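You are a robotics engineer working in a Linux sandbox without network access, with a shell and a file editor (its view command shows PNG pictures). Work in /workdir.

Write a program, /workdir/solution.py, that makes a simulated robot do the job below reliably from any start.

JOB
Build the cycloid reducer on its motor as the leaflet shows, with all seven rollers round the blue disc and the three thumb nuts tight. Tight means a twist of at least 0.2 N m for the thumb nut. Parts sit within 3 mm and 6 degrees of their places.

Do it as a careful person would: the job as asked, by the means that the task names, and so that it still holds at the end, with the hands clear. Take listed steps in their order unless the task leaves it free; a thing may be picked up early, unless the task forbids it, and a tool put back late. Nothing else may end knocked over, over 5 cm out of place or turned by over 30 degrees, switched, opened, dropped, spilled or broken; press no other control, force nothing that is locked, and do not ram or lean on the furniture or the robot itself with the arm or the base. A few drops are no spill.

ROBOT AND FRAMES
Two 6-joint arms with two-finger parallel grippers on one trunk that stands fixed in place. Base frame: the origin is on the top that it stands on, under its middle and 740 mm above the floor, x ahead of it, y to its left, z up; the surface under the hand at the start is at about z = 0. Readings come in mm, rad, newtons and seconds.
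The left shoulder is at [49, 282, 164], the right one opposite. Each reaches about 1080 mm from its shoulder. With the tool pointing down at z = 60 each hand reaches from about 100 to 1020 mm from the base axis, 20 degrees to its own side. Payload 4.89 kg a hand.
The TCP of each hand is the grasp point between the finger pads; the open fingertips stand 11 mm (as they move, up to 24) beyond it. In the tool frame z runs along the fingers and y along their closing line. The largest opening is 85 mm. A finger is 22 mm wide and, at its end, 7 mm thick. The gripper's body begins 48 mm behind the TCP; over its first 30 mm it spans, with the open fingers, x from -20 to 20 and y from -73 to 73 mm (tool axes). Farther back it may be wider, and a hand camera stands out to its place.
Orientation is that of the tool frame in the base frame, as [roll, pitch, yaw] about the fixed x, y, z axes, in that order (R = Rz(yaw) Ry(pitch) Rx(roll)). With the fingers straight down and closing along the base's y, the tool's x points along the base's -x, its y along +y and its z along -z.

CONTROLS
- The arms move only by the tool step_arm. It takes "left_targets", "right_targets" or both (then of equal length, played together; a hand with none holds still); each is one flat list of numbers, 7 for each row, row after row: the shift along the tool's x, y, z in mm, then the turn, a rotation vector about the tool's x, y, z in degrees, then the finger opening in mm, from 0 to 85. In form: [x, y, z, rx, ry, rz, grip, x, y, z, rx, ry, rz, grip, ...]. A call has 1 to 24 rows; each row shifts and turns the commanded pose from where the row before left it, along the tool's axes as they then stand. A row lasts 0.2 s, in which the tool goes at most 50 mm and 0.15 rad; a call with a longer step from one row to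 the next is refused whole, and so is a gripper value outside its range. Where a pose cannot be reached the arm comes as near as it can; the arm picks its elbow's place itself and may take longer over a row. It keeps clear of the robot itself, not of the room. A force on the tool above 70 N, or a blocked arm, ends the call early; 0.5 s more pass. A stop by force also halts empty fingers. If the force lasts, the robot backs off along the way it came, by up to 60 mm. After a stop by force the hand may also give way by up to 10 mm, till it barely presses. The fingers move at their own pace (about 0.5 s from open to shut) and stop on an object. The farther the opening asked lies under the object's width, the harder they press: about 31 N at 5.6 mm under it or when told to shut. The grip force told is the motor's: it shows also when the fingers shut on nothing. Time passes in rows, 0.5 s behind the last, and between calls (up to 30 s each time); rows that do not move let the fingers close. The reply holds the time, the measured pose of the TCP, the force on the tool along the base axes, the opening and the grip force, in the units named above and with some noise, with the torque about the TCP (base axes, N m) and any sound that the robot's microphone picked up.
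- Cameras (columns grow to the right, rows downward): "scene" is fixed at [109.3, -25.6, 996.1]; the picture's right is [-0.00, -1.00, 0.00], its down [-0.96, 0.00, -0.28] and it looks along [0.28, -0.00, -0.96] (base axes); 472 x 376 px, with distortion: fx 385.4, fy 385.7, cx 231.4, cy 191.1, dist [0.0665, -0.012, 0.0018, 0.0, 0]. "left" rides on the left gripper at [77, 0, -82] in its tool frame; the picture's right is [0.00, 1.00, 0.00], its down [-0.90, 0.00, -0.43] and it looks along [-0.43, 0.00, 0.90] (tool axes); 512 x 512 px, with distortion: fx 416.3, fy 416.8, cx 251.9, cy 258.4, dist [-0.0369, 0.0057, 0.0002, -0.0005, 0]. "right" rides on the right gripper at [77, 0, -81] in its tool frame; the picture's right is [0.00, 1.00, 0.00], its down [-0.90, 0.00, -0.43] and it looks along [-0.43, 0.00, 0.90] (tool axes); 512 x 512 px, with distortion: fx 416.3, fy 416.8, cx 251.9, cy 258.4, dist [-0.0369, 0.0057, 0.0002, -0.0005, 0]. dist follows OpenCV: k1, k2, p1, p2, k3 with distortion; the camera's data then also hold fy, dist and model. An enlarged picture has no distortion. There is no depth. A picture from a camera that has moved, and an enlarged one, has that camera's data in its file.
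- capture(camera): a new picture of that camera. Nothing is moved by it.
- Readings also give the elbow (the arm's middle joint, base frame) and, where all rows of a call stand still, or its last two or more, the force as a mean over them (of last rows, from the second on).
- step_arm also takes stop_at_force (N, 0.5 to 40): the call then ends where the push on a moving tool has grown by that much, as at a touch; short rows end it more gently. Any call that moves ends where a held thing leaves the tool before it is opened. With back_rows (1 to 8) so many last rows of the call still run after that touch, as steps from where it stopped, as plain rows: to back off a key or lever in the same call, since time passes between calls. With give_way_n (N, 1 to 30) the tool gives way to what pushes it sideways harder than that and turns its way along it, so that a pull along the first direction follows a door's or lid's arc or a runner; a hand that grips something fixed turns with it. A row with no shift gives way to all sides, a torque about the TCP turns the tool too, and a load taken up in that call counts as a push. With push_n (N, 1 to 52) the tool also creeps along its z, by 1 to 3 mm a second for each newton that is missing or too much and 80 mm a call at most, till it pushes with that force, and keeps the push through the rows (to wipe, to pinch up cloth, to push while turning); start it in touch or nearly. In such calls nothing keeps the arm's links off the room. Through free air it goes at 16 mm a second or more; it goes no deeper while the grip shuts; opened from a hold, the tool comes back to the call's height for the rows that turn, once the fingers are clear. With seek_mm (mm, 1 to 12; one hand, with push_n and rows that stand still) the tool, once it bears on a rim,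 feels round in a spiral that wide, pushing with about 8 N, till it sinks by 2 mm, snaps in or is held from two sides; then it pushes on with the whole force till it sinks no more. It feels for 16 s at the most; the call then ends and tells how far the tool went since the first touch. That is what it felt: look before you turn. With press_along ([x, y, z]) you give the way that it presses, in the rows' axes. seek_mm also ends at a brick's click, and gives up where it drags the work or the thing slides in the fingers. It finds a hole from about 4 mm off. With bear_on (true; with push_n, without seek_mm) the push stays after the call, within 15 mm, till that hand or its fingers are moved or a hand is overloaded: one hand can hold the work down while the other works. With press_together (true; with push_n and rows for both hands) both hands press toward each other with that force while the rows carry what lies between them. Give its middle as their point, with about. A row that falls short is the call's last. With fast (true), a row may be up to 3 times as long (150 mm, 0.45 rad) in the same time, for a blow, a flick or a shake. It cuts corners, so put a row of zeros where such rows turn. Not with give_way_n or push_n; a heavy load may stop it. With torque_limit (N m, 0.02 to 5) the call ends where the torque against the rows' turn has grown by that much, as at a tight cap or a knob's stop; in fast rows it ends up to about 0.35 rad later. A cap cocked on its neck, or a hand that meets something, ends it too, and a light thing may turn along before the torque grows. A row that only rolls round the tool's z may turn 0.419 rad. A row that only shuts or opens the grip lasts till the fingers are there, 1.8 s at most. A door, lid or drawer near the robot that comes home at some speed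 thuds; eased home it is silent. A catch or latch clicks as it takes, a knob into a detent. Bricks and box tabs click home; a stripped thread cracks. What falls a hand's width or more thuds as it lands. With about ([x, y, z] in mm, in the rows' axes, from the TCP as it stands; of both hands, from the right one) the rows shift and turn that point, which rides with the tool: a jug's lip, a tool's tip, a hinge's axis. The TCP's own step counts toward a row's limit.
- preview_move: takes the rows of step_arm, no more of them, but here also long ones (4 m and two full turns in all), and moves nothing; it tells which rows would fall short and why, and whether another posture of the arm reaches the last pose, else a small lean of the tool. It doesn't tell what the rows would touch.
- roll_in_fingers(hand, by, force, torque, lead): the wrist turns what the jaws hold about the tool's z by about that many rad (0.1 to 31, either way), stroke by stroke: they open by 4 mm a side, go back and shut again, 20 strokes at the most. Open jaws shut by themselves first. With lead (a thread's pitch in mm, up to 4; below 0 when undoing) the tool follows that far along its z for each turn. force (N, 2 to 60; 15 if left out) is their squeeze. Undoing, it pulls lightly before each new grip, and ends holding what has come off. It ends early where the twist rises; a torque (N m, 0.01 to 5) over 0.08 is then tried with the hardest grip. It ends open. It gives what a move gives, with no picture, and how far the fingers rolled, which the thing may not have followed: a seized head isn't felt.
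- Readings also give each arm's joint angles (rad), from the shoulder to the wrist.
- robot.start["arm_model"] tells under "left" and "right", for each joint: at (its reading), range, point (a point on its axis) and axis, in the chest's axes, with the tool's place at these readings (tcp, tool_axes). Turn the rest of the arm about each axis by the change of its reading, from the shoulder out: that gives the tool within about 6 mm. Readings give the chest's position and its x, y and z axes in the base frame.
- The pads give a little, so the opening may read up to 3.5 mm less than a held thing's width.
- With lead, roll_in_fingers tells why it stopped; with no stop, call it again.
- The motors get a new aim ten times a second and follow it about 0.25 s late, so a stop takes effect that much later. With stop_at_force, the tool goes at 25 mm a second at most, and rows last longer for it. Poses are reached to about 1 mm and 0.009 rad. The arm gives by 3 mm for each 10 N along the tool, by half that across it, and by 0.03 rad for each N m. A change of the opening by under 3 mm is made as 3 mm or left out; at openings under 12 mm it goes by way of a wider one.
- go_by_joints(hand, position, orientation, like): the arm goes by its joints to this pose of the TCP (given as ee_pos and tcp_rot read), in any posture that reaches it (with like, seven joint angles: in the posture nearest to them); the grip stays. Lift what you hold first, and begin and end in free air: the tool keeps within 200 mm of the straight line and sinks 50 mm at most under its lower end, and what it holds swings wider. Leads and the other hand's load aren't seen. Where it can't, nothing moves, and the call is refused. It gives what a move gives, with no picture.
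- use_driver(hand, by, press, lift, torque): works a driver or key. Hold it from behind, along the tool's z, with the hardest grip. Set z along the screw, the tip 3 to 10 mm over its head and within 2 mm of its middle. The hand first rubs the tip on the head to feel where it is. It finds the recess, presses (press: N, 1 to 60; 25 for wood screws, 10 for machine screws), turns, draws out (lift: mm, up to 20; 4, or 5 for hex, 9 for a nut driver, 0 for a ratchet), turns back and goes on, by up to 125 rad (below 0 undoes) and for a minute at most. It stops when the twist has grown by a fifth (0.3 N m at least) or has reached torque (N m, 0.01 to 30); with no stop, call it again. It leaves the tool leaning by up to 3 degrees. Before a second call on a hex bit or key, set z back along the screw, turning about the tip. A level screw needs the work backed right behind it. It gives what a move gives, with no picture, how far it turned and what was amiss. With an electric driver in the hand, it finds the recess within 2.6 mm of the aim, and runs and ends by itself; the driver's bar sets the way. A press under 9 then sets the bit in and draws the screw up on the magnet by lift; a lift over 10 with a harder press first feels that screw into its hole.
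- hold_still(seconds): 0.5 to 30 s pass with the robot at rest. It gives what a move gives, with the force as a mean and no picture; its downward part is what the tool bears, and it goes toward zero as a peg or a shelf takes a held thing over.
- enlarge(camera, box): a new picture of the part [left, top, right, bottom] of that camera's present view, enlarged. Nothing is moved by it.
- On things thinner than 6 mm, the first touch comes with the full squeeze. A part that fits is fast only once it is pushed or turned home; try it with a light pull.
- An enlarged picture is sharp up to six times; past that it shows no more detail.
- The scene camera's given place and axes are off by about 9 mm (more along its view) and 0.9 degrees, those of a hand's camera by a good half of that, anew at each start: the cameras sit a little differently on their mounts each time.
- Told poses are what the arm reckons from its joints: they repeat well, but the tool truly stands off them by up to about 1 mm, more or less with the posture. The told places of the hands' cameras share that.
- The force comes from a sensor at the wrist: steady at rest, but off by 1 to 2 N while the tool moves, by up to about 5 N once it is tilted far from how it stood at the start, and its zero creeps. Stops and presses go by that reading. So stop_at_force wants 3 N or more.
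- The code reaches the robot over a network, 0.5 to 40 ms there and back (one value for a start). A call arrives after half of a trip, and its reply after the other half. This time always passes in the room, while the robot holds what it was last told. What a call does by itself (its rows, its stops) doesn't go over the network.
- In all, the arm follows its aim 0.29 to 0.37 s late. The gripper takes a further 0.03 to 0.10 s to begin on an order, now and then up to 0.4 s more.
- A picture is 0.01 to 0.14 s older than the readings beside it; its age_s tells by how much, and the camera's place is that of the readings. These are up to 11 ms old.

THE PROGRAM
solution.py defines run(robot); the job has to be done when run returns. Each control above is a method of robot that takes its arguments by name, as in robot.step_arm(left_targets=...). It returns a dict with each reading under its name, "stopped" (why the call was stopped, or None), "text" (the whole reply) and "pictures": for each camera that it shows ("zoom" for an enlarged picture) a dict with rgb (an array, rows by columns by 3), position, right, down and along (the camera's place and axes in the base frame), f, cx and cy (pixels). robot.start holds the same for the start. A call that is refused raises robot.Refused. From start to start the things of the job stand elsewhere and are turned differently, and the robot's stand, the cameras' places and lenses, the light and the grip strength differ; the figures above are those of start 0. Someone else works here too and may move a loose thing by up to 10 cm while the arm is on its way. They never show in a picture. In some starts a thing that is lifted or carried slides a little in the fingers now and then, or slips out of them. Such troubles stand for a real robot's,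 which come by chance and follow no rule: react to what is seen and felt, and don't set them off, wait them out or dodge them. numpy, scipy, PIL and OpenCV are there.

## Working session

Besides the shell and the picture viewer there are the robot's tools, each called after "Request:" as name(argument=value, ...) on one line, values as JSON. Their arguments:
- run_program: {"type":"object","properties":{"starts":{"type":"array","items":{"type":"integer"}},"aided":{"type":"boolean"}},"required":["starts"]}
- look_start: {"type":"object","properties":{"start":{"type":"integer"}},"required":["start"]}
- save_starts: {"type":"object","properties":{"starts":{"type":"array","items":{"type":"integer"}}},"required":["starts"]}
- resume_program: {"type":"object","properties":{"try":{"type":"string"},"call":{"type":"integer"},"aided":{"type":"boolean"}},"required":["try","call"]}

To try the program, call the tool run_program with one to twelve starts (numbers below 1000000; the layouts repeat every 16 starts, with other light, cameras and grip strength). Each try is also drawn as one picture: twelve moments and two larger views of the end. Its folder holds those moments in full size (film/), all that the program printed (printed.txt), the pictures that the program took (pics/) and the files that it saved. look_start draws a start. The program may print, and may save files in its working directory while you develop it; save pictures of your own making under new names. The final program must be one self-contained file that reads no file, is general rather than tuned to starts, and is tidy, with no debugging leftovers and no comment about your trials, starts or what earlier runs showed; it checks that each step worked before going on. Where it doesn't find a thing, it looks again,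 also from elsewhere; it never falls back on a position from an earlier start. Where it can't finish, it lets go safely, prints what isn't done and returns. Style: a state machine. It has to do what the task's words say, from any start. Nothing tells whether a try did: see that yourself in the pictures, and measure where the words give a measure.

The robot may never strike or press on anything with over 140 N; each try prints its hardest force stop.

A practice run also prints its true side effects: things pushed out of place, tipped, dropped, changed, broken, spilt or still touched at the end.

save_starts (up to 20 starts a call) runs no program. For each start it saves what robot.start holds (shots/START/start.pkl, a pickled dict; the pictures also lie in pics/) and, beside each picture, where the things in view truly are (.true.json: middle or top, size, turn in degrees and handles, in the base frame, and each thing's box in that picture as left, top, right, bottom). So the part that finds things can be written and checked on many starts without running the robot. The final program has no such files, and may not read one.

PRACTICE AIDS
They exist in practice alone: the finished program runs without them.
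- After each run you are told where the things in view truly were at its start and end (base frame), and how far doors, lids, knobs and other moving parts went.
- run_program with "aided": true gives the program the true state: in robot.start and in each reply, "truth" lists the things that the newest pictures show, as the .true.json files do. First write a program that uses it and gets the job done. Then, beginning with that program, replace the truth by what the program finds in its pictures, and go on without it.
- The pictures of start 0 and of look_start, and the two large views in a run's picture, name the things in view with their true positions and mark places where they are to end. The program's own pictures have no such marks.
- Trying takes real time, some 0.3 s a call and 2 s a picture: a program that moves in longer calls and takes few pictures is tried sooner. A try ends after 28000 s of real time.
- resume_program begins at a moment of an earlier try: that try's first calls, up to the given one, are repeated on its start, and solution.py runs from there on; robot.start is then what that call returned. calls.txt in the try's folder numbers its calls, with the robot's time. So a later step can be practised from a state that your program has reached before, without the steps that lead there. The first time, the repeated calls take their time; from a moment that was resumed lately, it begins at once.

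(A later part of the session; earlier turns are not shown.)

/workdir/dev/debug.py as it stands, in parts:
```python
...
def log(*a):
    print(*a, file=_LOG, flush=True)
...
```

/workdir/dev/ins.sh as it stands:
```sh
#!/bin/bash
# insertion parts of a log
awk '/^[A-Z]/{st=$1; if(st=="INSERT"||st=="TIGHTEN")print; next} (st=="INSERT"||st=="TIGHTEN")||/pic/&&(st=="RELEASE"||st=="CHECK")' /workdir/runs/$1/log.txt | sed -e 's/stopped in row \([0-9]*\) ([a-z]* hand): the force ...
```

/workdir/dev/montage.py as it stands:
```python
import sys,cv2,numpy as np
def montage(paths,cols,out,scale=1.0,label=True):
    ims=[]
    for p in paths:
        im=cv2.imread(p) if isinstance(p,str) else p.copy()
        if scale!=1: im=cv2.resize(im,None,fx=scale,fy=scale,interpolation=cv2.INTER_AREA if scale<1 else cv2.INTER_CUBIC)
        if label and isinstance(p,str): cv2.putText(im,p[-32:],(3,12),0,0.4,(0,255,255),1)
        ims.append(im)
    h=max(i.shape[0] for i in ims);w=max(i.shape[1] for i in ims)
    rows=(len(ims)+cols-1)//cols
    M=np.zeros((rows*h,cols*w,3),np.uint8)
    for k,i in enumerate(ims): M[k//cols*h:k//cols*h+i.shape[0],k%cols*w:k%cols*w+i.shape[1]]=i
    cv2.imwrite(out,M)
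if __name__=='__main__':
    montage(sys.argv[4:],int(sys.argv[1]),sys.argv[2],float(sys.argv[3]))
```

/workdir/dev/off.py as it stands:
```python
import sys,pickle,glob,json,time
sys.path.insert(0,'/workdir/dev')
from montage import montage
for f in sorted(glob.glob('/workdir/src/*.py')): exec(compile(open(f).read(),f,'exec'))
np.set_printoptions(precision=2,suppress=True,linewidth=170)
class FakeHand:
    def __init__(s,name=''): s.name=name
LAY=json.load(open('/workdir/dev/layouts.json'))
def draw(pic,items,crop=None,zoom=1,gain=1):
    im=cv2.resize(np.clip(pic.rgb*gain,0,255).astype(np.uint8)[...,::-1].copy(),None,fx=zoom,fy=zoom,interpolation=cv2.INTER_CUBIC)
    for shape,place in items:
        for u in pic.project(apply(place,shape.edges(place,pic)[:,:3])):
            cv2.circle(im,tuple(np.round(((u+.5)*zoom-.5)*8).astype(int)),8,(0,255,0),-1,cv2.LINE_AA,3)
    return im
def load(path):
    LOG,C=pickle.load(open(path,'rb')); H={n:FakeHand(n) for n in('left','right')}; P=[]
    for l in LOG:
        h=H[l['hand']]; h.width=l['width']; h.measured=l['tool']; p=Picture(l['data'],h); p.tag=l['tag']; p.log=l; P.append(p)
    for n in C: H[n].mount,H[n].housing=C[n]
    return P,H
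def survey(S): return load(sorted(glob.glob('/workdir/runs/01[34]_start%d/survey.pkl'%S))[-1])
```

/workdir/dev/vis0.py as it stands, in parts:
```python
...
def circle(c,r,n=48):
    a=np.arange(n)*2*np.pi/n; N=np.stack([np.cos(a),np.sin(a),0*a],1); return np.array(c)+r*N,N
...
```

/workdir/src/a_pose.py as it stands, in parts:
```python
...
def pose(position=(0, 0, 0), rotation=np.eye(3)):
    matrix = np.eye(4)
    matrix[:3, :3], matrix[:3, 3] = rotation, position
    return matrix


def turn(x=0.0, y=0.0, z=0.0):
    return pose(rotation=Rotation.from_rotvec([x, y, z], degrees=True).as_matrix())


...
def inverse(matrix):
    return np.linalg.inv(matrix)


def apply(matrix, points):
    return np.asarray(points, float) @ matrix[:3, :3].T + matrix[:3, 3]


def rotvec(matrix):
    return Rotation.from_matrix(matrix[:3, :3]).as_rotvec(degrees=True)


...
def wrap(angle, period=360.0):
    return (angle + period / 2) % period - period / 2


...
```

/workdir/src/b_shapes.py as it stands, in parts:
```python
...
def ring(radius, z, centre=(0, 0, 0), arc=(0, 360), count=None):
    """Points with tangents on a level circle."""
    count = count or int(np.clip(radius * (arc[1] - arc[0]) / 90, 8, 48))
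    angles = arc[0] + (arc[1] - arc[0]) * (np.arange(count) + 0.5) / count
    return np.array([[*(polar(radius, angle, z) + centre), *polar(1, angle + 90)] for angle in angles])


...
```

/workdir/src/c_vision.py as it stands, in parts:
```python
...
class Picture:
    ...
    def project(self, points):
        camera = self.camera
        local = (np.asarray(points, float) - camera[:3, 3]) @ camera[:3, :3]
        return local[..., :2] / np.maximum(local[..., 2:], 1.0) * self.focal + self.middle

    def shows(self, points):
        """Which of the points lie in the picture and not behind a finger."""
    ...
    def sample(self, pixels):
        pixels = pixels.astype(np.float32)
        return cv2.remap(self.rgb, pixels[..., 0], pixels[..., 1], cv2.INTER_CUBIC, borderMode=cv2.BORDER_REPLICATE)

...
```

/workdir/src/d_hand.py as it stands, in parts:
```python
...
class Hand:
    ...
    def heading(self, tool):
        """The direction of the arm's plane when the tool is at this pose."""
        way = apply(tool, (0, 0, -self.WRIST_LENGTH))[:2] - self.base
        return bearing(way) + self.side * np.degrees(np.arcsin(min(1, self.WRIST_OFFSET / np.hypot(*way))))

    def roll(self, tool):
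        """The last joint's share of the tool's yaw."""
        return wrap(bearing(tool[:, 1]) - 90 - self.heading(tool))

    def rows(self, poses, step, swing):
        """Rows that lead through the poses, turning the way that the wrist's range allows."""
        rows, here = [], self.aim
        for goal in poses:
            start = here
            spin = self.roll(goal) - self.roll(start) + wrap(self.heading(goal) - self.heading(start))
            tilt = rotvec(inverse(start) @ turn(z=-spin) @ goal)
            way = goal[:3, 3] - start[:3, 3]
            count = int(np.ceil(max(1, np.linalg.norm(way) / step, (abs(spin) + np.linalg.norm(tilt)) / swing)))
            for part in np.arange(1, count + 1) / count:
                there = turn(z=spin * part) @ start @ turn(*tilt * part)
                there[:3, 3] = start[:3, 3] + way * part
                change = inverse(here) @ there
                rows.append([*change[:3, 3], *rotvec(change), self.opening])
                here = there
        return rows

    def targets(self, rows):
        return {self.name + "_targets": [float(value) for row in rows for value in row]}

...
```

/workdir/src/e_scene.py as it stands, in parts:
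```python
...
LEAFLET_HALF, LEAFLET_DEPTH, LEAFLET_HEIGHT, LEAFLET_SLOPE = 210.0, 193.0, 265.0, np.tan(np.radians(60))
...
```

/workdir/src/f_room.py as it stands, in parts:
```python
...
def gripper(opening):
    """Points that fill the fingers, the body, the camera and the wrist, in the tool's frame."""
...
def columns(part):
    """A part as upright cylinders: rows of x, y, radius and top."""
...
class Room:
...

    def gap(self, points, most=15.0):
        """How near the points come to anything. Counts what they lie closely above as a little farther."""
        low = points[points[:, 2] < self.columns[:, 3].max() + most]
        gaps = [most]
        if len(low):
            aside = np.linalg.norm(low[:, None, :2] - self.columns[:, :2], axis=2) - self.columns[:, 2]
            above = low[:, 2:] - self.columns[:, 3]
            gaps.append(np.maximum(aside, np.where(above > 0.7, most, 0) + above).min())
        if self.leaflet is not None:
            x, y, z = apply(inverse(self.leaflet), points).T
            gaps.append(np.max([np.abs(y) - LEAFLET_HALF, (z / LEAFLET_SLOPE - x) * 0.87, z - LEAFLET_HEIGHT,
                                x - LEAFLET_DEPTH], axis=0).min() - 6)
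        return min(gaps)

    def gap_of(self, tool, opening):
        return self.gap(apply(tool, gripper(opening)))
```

View /workdir/dev/m1.png

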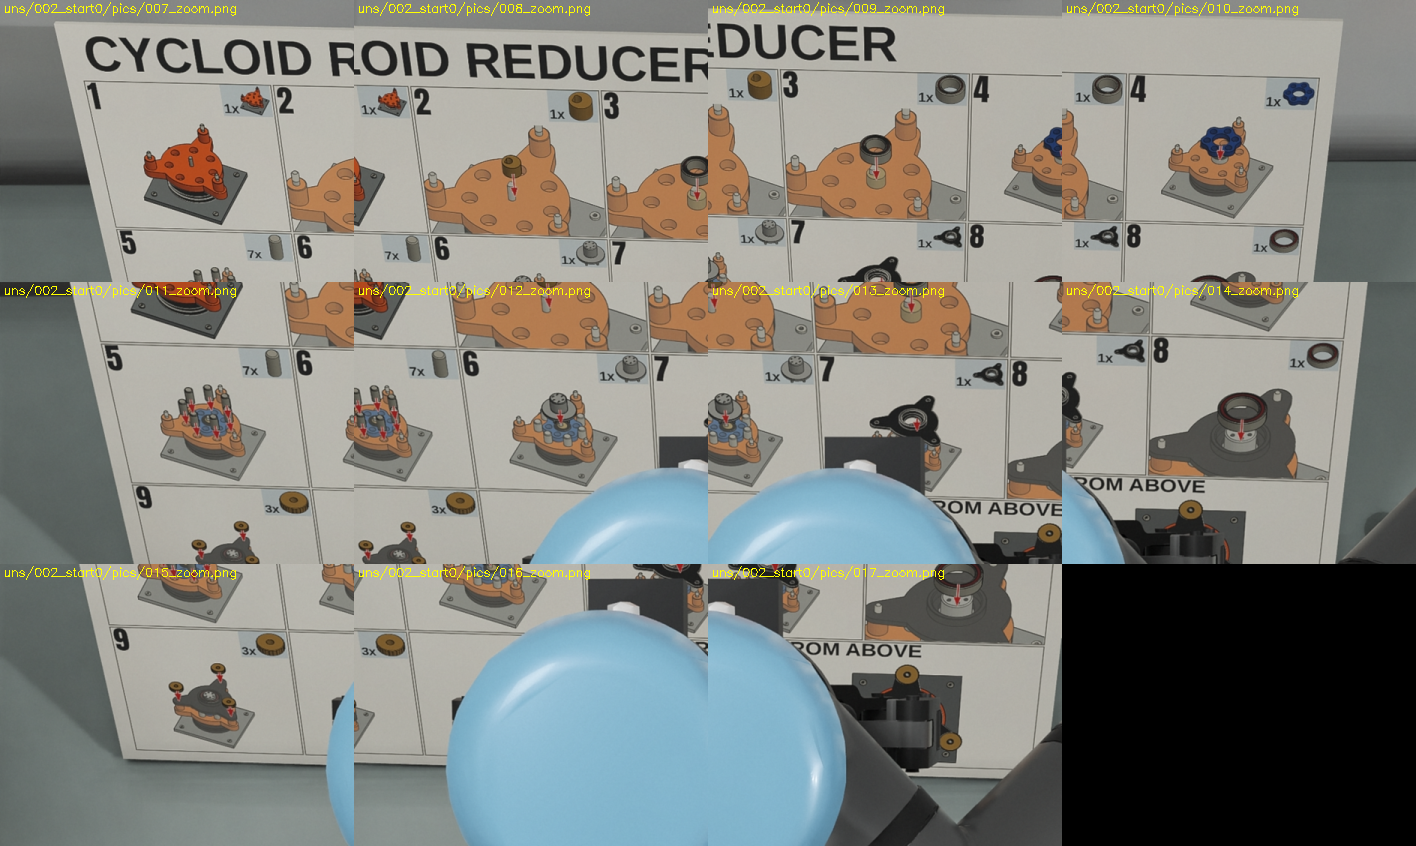

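```bash
cd /workdir && W=210 dev/ins.sh 016_start13 | sed -n '17,200p'; tail -3 runs/016_start13/calls.txt; ls -l --time-style=full-iso runs/016_start13/solution.py runs/016_start13/film.png runs/016_start13/pics | head -8
```

```text
 pic 132: moved [0.1 0.06 0.04] tilt [0.36 0.21] yaw -1.3 support 0.78 | free [-0.5 -0.64 -1.91] [2.05 2.58]
INSERT 4 roller
 #145 t182 l w12.0 F[-0.1 0. 0.2] rel [ 0.08 0.43 21.79] tilt [ 0.06 -0.19] yaw 0.0 
 #146 t185 l sf5} w12.0 F[ 0.1 -0.5 0.7] rel [ 0.38 0.63 -0.21] tilt [ 0.06 -0.19] yaw 0.0 OFF STOP changed by as much as was asked; the commanded pose now lies on the row's line, as far along as the tool got
 pic 149: moved [-0.73 -0.6 -0.55] tilt [2.47 2.64] yaw -6.1 support 0.86 | free [ 0.3 0.39 -1.1 ] [0.26 0.46]
INSERT 5 roller
 #162 t198 l w12.0 F[0.2 0. 0.1] rel [ 0.04 0.15 21.89] tilt [-0.15 -0.31] yaw 0.2 
 #163 t201 l sf5} w12.0 F[ 0.8 -0.3 1.1] rel [ 0.14 0.45 -0.11] tilt [-0.15 -0.31] yaw 0.2 OFF STOP changed by as much as was asked; the commanded pose now lies on the row's line, as far along as the tool got
 pic 166: moved [ 0.03 0.68 -0.13] tilt [0.03 0.07] yaw 2.0 support 0.74 | free [ 0.64 2.28 -2.25] [-0.35 -1.96]
INSERT 6 roller
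 #179 t215 l w12.0 F[-0.1 0. -0.3] rel [ 0.35 0.67 21.69] tilt [-0.15 -0.17] yaw -0.2 
 #180 t217 l sf5} w12.0 F[ 0.2 0.5 -0.2] rel [0.25 0.57 8.49] tilt [-0.15 -0.17] yaw -0.2 OFF STOP changed by as much as was asked; the commanded pose now lies on the row's line, as far along as the tool got
 #181 t234 l {'push_n': 10, 'seek_mm': 2} w12.0 F[ 1.2 -3.9 7.1] rel [ 0.3 -0.2 -1.21] tilt [-0.32 -0.33] yaw -1.3 OFF : [-0.8, 0.4, -0.9]
 pic 184: moved [-0.98 -1.19 -0.36] tilt [1.88 2.82] yaw 6.7 support 0.91 | free [ 0.45 0.53 -1.29] [0.22 0.36]
INSERT 7 roller
 #197 t248 l w12.0 F[0. 0.4 0.1] rel [ 0.22 0.05 21.29] tilt [-0.18 0.07] yaw 0.1 
 #198 t250 l sf5} w12.0 F[-1. 0.8 -0.3] rel [-0.12 -0.53 8.49] tilt [-0.13 0.18] yaw 0.1 OFF STOP changed by as much as was asked; the commanded pose now lies on the row's line, as far along as the tool got
 #199 t268 l {'push_n': 10, 'seek_mm': 2} w11.5 F[ 4.7 -4.9 6.4] rel [ 0.26 -0.1 -1.3 ] tilt [-0.46 -0.36] yaw -0.7 OFF : [-0.6, 0.2, -1.1]
 pic 202: moved [-0.66 -1.07 -0.22] tilt [1.54 2.45] yaw 8.2 support 0.80 | free [ 0.9 1.19 -2.12] [0.08 0.11]
INSERT 8 roller
 #218 t298 r w11.5 F[-0.2 0. -0.7] rel [-0.37 -0.35 21.67] tilt [-0.24 -0.02] yaw 0.2 
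 #219 t300 r sf5} w11.5 F[-0.1 -0.1 0.4] rel [-0.56 0.35 -0.43] tilt [-0.24 -0.02] yaw 0.2 OFF STOP changed by as much as was asked; the commanded pose now lies on the row's line, as far along as the tool got
 pic 222: moved [-0.81 0.02 0.11] tilt [-0.09 0.16] yaw -6.3 support 0.82 | free [ 0.24 -0.4 0.87] [0.05 0.07]
INSERT 9 roller
 #235 t315 r w12.0 F[ 0. 0.2 -0.2] rel [-0.13 -0.71 21.92] tilt [0.18 0.18] yaw 0.0 
 #236 t316 r sf5} w12.0 F[ 0.1 -0.4 -0.6] rel [-0.33 -0.01 8.92] tilt [0.18 0.18] yaw 0.0 OFF STOP changed by as much as was asked; the commanded pose now lies on the row's line, as far along as the tool got
 #237 t334 r {'push_n': 10, 'seek_mm': 2} w12.0 F[1.5 3.9 6.6] rel [-0.02 -0.08 -1.38] tilt [ 0.29 -0.21] yaw -0.8 OFF : [-0.4, -0.6, -1.2]
 pic 240: moved [ 1.15 -0.83 -0.53] tilt [-3.22 1.64] yaw -7.2 support 0.90 | free [-0.7 0.32 -1.5 ] [-0.46 0.09]
INSERT 10 output flange
 #253 t349 r w24.0 F[-0.2 0.3 0. ] rel [ 0.56 -0.34 10.16] tilt [-0.29 -0.26] yaw 0.2 
 #254 t351 r sf5} w24.0 F[-0.3 -0.1 0.2] rel [ 0.06 0.46 -0.14] tilt [-0.29 -0.26] yaw 0.2 OFF STOP changed by as much as was asked; the commanded pose now lies on the row's line, as far along as the tool got
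 pic 257: moved [0.26 0.01 0.27] tilt [-0.01 -0.26] yaw 0.2 support 0.97 | free [ 0.12 -0.11 0.13] [-0.1 0.07]
INSERT 11 cover
 #273 t382 l w45.6 F[0.2 0.4 0. ] rel [ 0.37 0.22 24.47] tilt [ 0.11 -0.04] yaw 0.2 
 #274 t384 l sf5} w45.6 F[-0.1 0.2 0.5] rel [0.57 0.52 0.57] tilt [ 0.11 -0.04] yaw 0.2 OFF STOP changed by as much as was asked; the commanded pose now lies on the row's line, as far along as the tool got
 pic 277: moved [ 0.82 0.27 -2.11] tilt [-2.02 -1.01] yaw 0.3 support 0.63 | free [ 0.26 0.11 -0.18] [0.28 0.16]
INSERT 12 output bearing
 #290 t399 l w36.4 F[-0.2 -0.3 0.2] rel [-0.17 0.17 19.58] tilt [0.18 0.06] yaw 0.1 
 #291 t401 l sf5} w36.4 F[ 0.7 -0.5 1.2] rel [-0.17 -0.03 6.88] tilt [0.18 0.06] yaw 0.1 OFF STOP changed by as much as was asked; the commanded pose now lies on the row's line, as far along as the tool got
 #292 t418 l {'push_n': 10, 'seek_mm': 2} w36.4 F[-1.9 -1.9 8.9] rel [-0.89 -0.24 6.98] tilt [-0.21 -0.31] yaw -1.1 OFF : [-0.8, 1.0, -0.1]
 pic 295: moved [1.39 1.19 0.01] tilt [-0.36 -3.35] yaw 2.3 support 0.75 | free [-0.18 0.01 0.07] [0.74 0. ]
INSERT 13 thumb nut
 #308 t433 l w25.6 F[0.5 0.4 0.1] rel [-0.35 0.42 10.25] tilt [0.11 0.03] yaw -0.2 
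 #309 t434 l sf5} w25.6 F[0.1 0. 1. ] rel [0. 0.25 6.45] tilt [-0. -0.03] yaw -0.1 OFF STOP changed by as much as was asked; the commanded pose now lies on the row's line, as far along as the tool got
TIGHTEN 13 thumb nut
 #310 t496 l roll_in_fingers {'hand': 'left', 'by': 31, 'force': 15, 'torque': 0.35, 'lead': 1.0} w38.4 F[0.3 0.6 0. ] rel [-0.64 -0.42 2.67] tilt [0.93 2.15] yaw -0.6 OFF fingers rolled: 18.326 | strokes: 7
 #311 t556 l roll_in_fingers {'hand': 'left', 'by': 31, 'force': 15, 'torque': 0.35, 'lead': 1.0} w38.4 F[ 0.6 -0.2 -0.4] rel [-0.44 -0.07 1.28] tilt [1.12 2.25] yaw -0.8 OFF fingers rolled: 15.708 | strokes: 6
 #312 t589 l roll_in_fingers {'hand': 'left', 'by': 31, 'force': 15, 'torque': 0.35, 'lead': 1.0} w38.4 F[0.2 0.4 0.6] rel [-0.93 0.89 -0.24] tilt [ 1.57 -0. ] yaw 4.3 OFF fingers rolled: 4.014 | strokes: 4 | s
 pic 315: moved [-0.52 0.87 0.38] tilt [ 0.14 -0.87] yaw -6.0 support 0.87 | free [ 0.12 -0.7 1.24] [-0.25 0.26]
INSERT 14 thumb nut
 #328 t604 l w25.9 F[0.3 0.3 0.2] rel [ 0.15 0.4 10.56] tilt [-0.15 -0.45] yaw -0.1 
 #329 t605 l sf5} w25.9 F[ 0.2 -0.2 0.9] rel [-0.08 0.35 6.46] tilt [-0.1 -0.35] yaw -0.3 OFF STOP changed by as much as was asked; the commanded pose now lies on the row's line, as far along as the tool got
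TIGHTEN 14 thumb nut
 #330 t669 l roll_in_fingers {'hand': 'left', 'by': 31, 'force': 15, 'torque': 0.35, 'lead': 1.0} w38.4 F[0.5 0.4 0.2] rel [-0.19 0.69 2.04] tilt [-1.39 1.87] yaw -0.0 OFF fingers rolled: 18.326 | strokes: 7
 #331 t729 l roll_in_fingers {'hand': 'left', 'by': 31, 'force': 15, 'torque': 0.35, 'lead': 1.0} w38.4 F[0.7 0. 0.8] rel [-0.74 0.44 -1.76] tilt [-0.47 1.56] yaw -0.0 OFF fingers rolled: 15.708 | strokes: 6
 #332 t762 l roll_in_fingers {'hand': 'left', 'by': 31, 'force': 15, 'torque': 0.35, 'lead': 1.0} w38.4 F[0.2 0.1 0.1] rel [-1.24 -1.66 -3.34] tilt [ 0.86 -0.59] yaw -5.2 OFF fingers rolled: 4.119 | strokes: 4 
 pic 335: moved [-0.76 -0.66 0.61] tilt [-0.16 -0.35] yaw 3.8 support 0.90 | free [-0.3 -0.35 0.8 ] [ 0.33 -0.17]
INSERT 15 thumb nut
 #348 t776 l w25.9 F[0.5 0.2 0.5] rel [-0.02 0.22 10.15] tilt [-0.21 0.2 ] yaw -0.2 
 #349 t777 l sf5} w25.9 F[0.3 0.1 2. ] rel [-0.74 0.43 6.25] tilt [-0.16 0.16] yaw -0.1 OFF STOP changed by as much as was asked; the commanded pose now lies on the row's line, as far along as the tool got
TIGHTEN 15 thumb nut
 #350 t838 l roll_in_fingers {'hand': 'left', 'by': 31, 'force': 15, 'torque': 0.35, 'lead': 1.0} w38.9 F[ 0.2 -0.6 1.1] rel [-0.53 0.39 3.55] tilt [1.03 0.07] yaw 4.5 OFF fingers rolled: 18.5 | strokes: 7
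 #351 t898 l roll_in_fingers {'hand': 'left', 'by': 31, 'force': 15, 'torque': 0.35, 'lead': 1.0} w38.9 F[ 0.4 -0.3 0.8] rel [-1.12 -0.98 1.05] tilt [0.36 0.32] yaw -0.6 OFF fingers rolled: 15.533 | strokes: 6
 #352 t932 l roll_in_fingers {'hand': 'left', 'by': 31, 'force': 15, 'torque': 0.35, 'lead': 1.0} w39.1 F[-0.1 0.1 1. ] rel [-0.99 -0.37 0.26] tilt [-1.04 -0.78] yaw -2.9 OFF fingers rolled: 4.014 | strokes: 4 
 pic 355: moved [-1.18 -0.68 0.69] tilt [-0.17 -0.33] yaw -6.7 support 0.94 | free [-0.22 -0.4 0.76] [0.14 0.04]
354 934.5 s step_arm
355 934.5 s enlarge
356 936.3 s step_arm
-rw-r--r-- 1 agent agent 1274664 1970-01-01 00:00:00.000000000 +0000 runs/016_start13/film.png
-rw-r--r-- 1 agent agent   48776 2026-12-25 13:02:48.946468749 +0000 runs/016_start13/solution.py

runs/016_start13/pics:
total 30764
-rw-r--r-- 1 agent agent    268 1970-01-01 00:00:00.000000000 +0000 000_left.json
-rw-r--r-- 1 agent agent 268433 1970-01-01 00:00:00.000000000 +0000 000_left.png
-rw-r--r-- 1 agent agent    271 1970-01-01 00:00:00.000000000 +0000 000_right.json
```

```bash
cd /workdir && python3 - <<'E'
import re
s=open('src/d_hand.py').read()
old=s[s.index("    def rows(self, poses, step, swing):"):s.index("    def targets(self, rows):")]
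new='''    def path(self, poses, step, swing):
        """Close poses from the commanded one through the given ones, turning as the wrist's range allows."""
        path = [self.aim]
        for goal in poses:
            start = path[-1]
            spin = self.roll(goal) - self.roll(start) + wrap(self.heading(goal) - self.heading(start))
            tilt = rotvec(inverse(start) @ turn(z=-spin) @ goal)
            way = goal[:3, 3] - start[:3, 3]
            count = int(np.ceil(max(1, np.linalg.norm(way) / step, (abs(spin) + np.linalg.norm(tilt)) / swing)))
            path += [pose(start[:3, 3] + way * part, (turn(z=spin * part) @ start @ turn(*tilt * part))[:3, :3])
                     for part in np.arange(1, count + 1) / count]
        return path

    def rows(self, poses, step, swing):
        path = self.path(poses, step, swing)
        changes = [inverse(here) @ there for here, there in zip(path, path[1:])]
        return [[*change[:3, 3], *rotvec(change), self.opening] for change in changes]

'''
s=s.replace(old,new)
open('src/d_hand.py','w').write(s)

s=open('src/f_room.py').read()
old=s[s.index("    def gap(self, points, most=15.0):"):]
new='''    def gap(self, points, most=15.0):
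        """How near the points come to anything. What they only pass over counts as far."""
        low = points[points[:, 2] < self.columns[:, 3].max() + 1]
        gaps = [most if points[:, 2].min() > 0.7 else 0]
        if len(low):
            aside = np.linalg.norm(low[:, None, :2] - self.columns[:, :2], axis=2) - self.columns[:, 2]
            gaps.append(np.where(low[:, 2:] > self.columns[:, 3] + 0.7, most, aside).min())
        if self.leaflet is not None:
            x, y, z = apply(inverse(self.leaflet), points).T
            gaps.append(np.max([np.abs(y) - LEAFLET_HALF, (z / LEAFLET_SLOPE - x) * 0.87, z - LEAFLET_HEIGHT,
                                x - LEAFLET_DEPTH], axis=0).min() - 6)
        return min(gaps)

    def gap_along(self, tools, opening):
        points = gripper(opening)
        return min(self.gap(apply(tool, points)) for tool in tools)
'''
s=s.replace(old,new)
open('src/f_room.py','w').write(s)

s=open('src/e_scene.py').read()
s+='''

def bare_spots(pictures):
    """Spots within easy reach where the pictures show nothing but the table."""
    spots = np.array([(x, y, 0) for x in range(210, 511, 25) for y in range(-325, 326, 25)])
    patches = spots[:, None] + np.vstack([ring(radius, 0, count=radius)[:, :3] for radius in range(4, 41, 4)])
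    votes = 0
    for picture in pictures:
        colours = picture.sample(picture.project(patches))
        unlike = np.abs(np.log((np.abs(colours) + 12) / (np.median(colours, axis=1, keepdims=True) + 12)))
        table = np.median(colours, axis=(0, 1))
        plain = (np.quantile(unlike.max(2), 0.99, axis=1) < 0.2) & picture.shows(patches).all(1)
        votes += plain & (np.abs(np.log((colours.mean(1) + 12) / (table + 12))).max(1) < 0.3)
    return spots[votes >= 2]
'''
open('src/e_scene.py','w').write(s)
E
cat > dev/t_bare.py <<'E'
exec(open('/workdir/dev/off.py').read())
ims=[]
for S in range(16):
    P,H=survey(S); W=[p for p in P if p.focal<450 and p.tool[2,3]>330]
    b=bare_spots(W)
    T=LAY[str(S)]
    worst=min((np.hypot(*(s[:2]-t['centre'][:2]))-min(t['size'][:2])/2,t['name']) for s in b for t in T if t['size'][0]<300) if len(b) else None
    print(S,len(W),len(b),worst)
    p=W[2]; im=p.rgb.astype(np.uint8)[...,::-1].copy()
    for u in p.project(b): cv2.circle(im,tuple(u.astype(int)),2,(0,255,0),-1)
    ims.append(im)
montage(ims[:12],4,'/workdir/dev/m1.png',0.7)
E
python3 dev/t_bare.py
```

```text
0 6 66 (np.float64(19.32216034906945), 'reducer cover')
1 6 52 (np.float64(25.5), 'reducer cover')
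2 6 65 (np.float64(39.147615158762406), 'eccentric cam')
3 6 80 (np.float64(38.10215414239989), 'steel roller')
4 6 77 (np.float64(23.631142510262507), 'reducer cover')
5 6 69 (np.float64(24.029497701152962), 'reducer cover')
6 6 37 (np.float64(37.5), 'reducer cover')
7 6 75 (np.float64(25.041400527584756), 'reducer cover')
8 6 59 (np.float64(38.60632371551998), 'cam bearing')
9 6 57 (np.float64(26.13776376451628), 'reducer cover')
10 6 41 (np.float64(25.865041127896006), 'reducer cover')
11 6 53 (np.float64(37.521274188345274), 'reducer cover')
12 6 47 (np.float64(21.39736837660179), 'reducer cover')
13 6 57 (np.float64(42.57877292636101), 'thumb nut')
14 6 51 (np.float64(40.23532661682466), 'thumb nut')
15 6 49 (np.float64(26.68653737234169), 'reducer cover')
```

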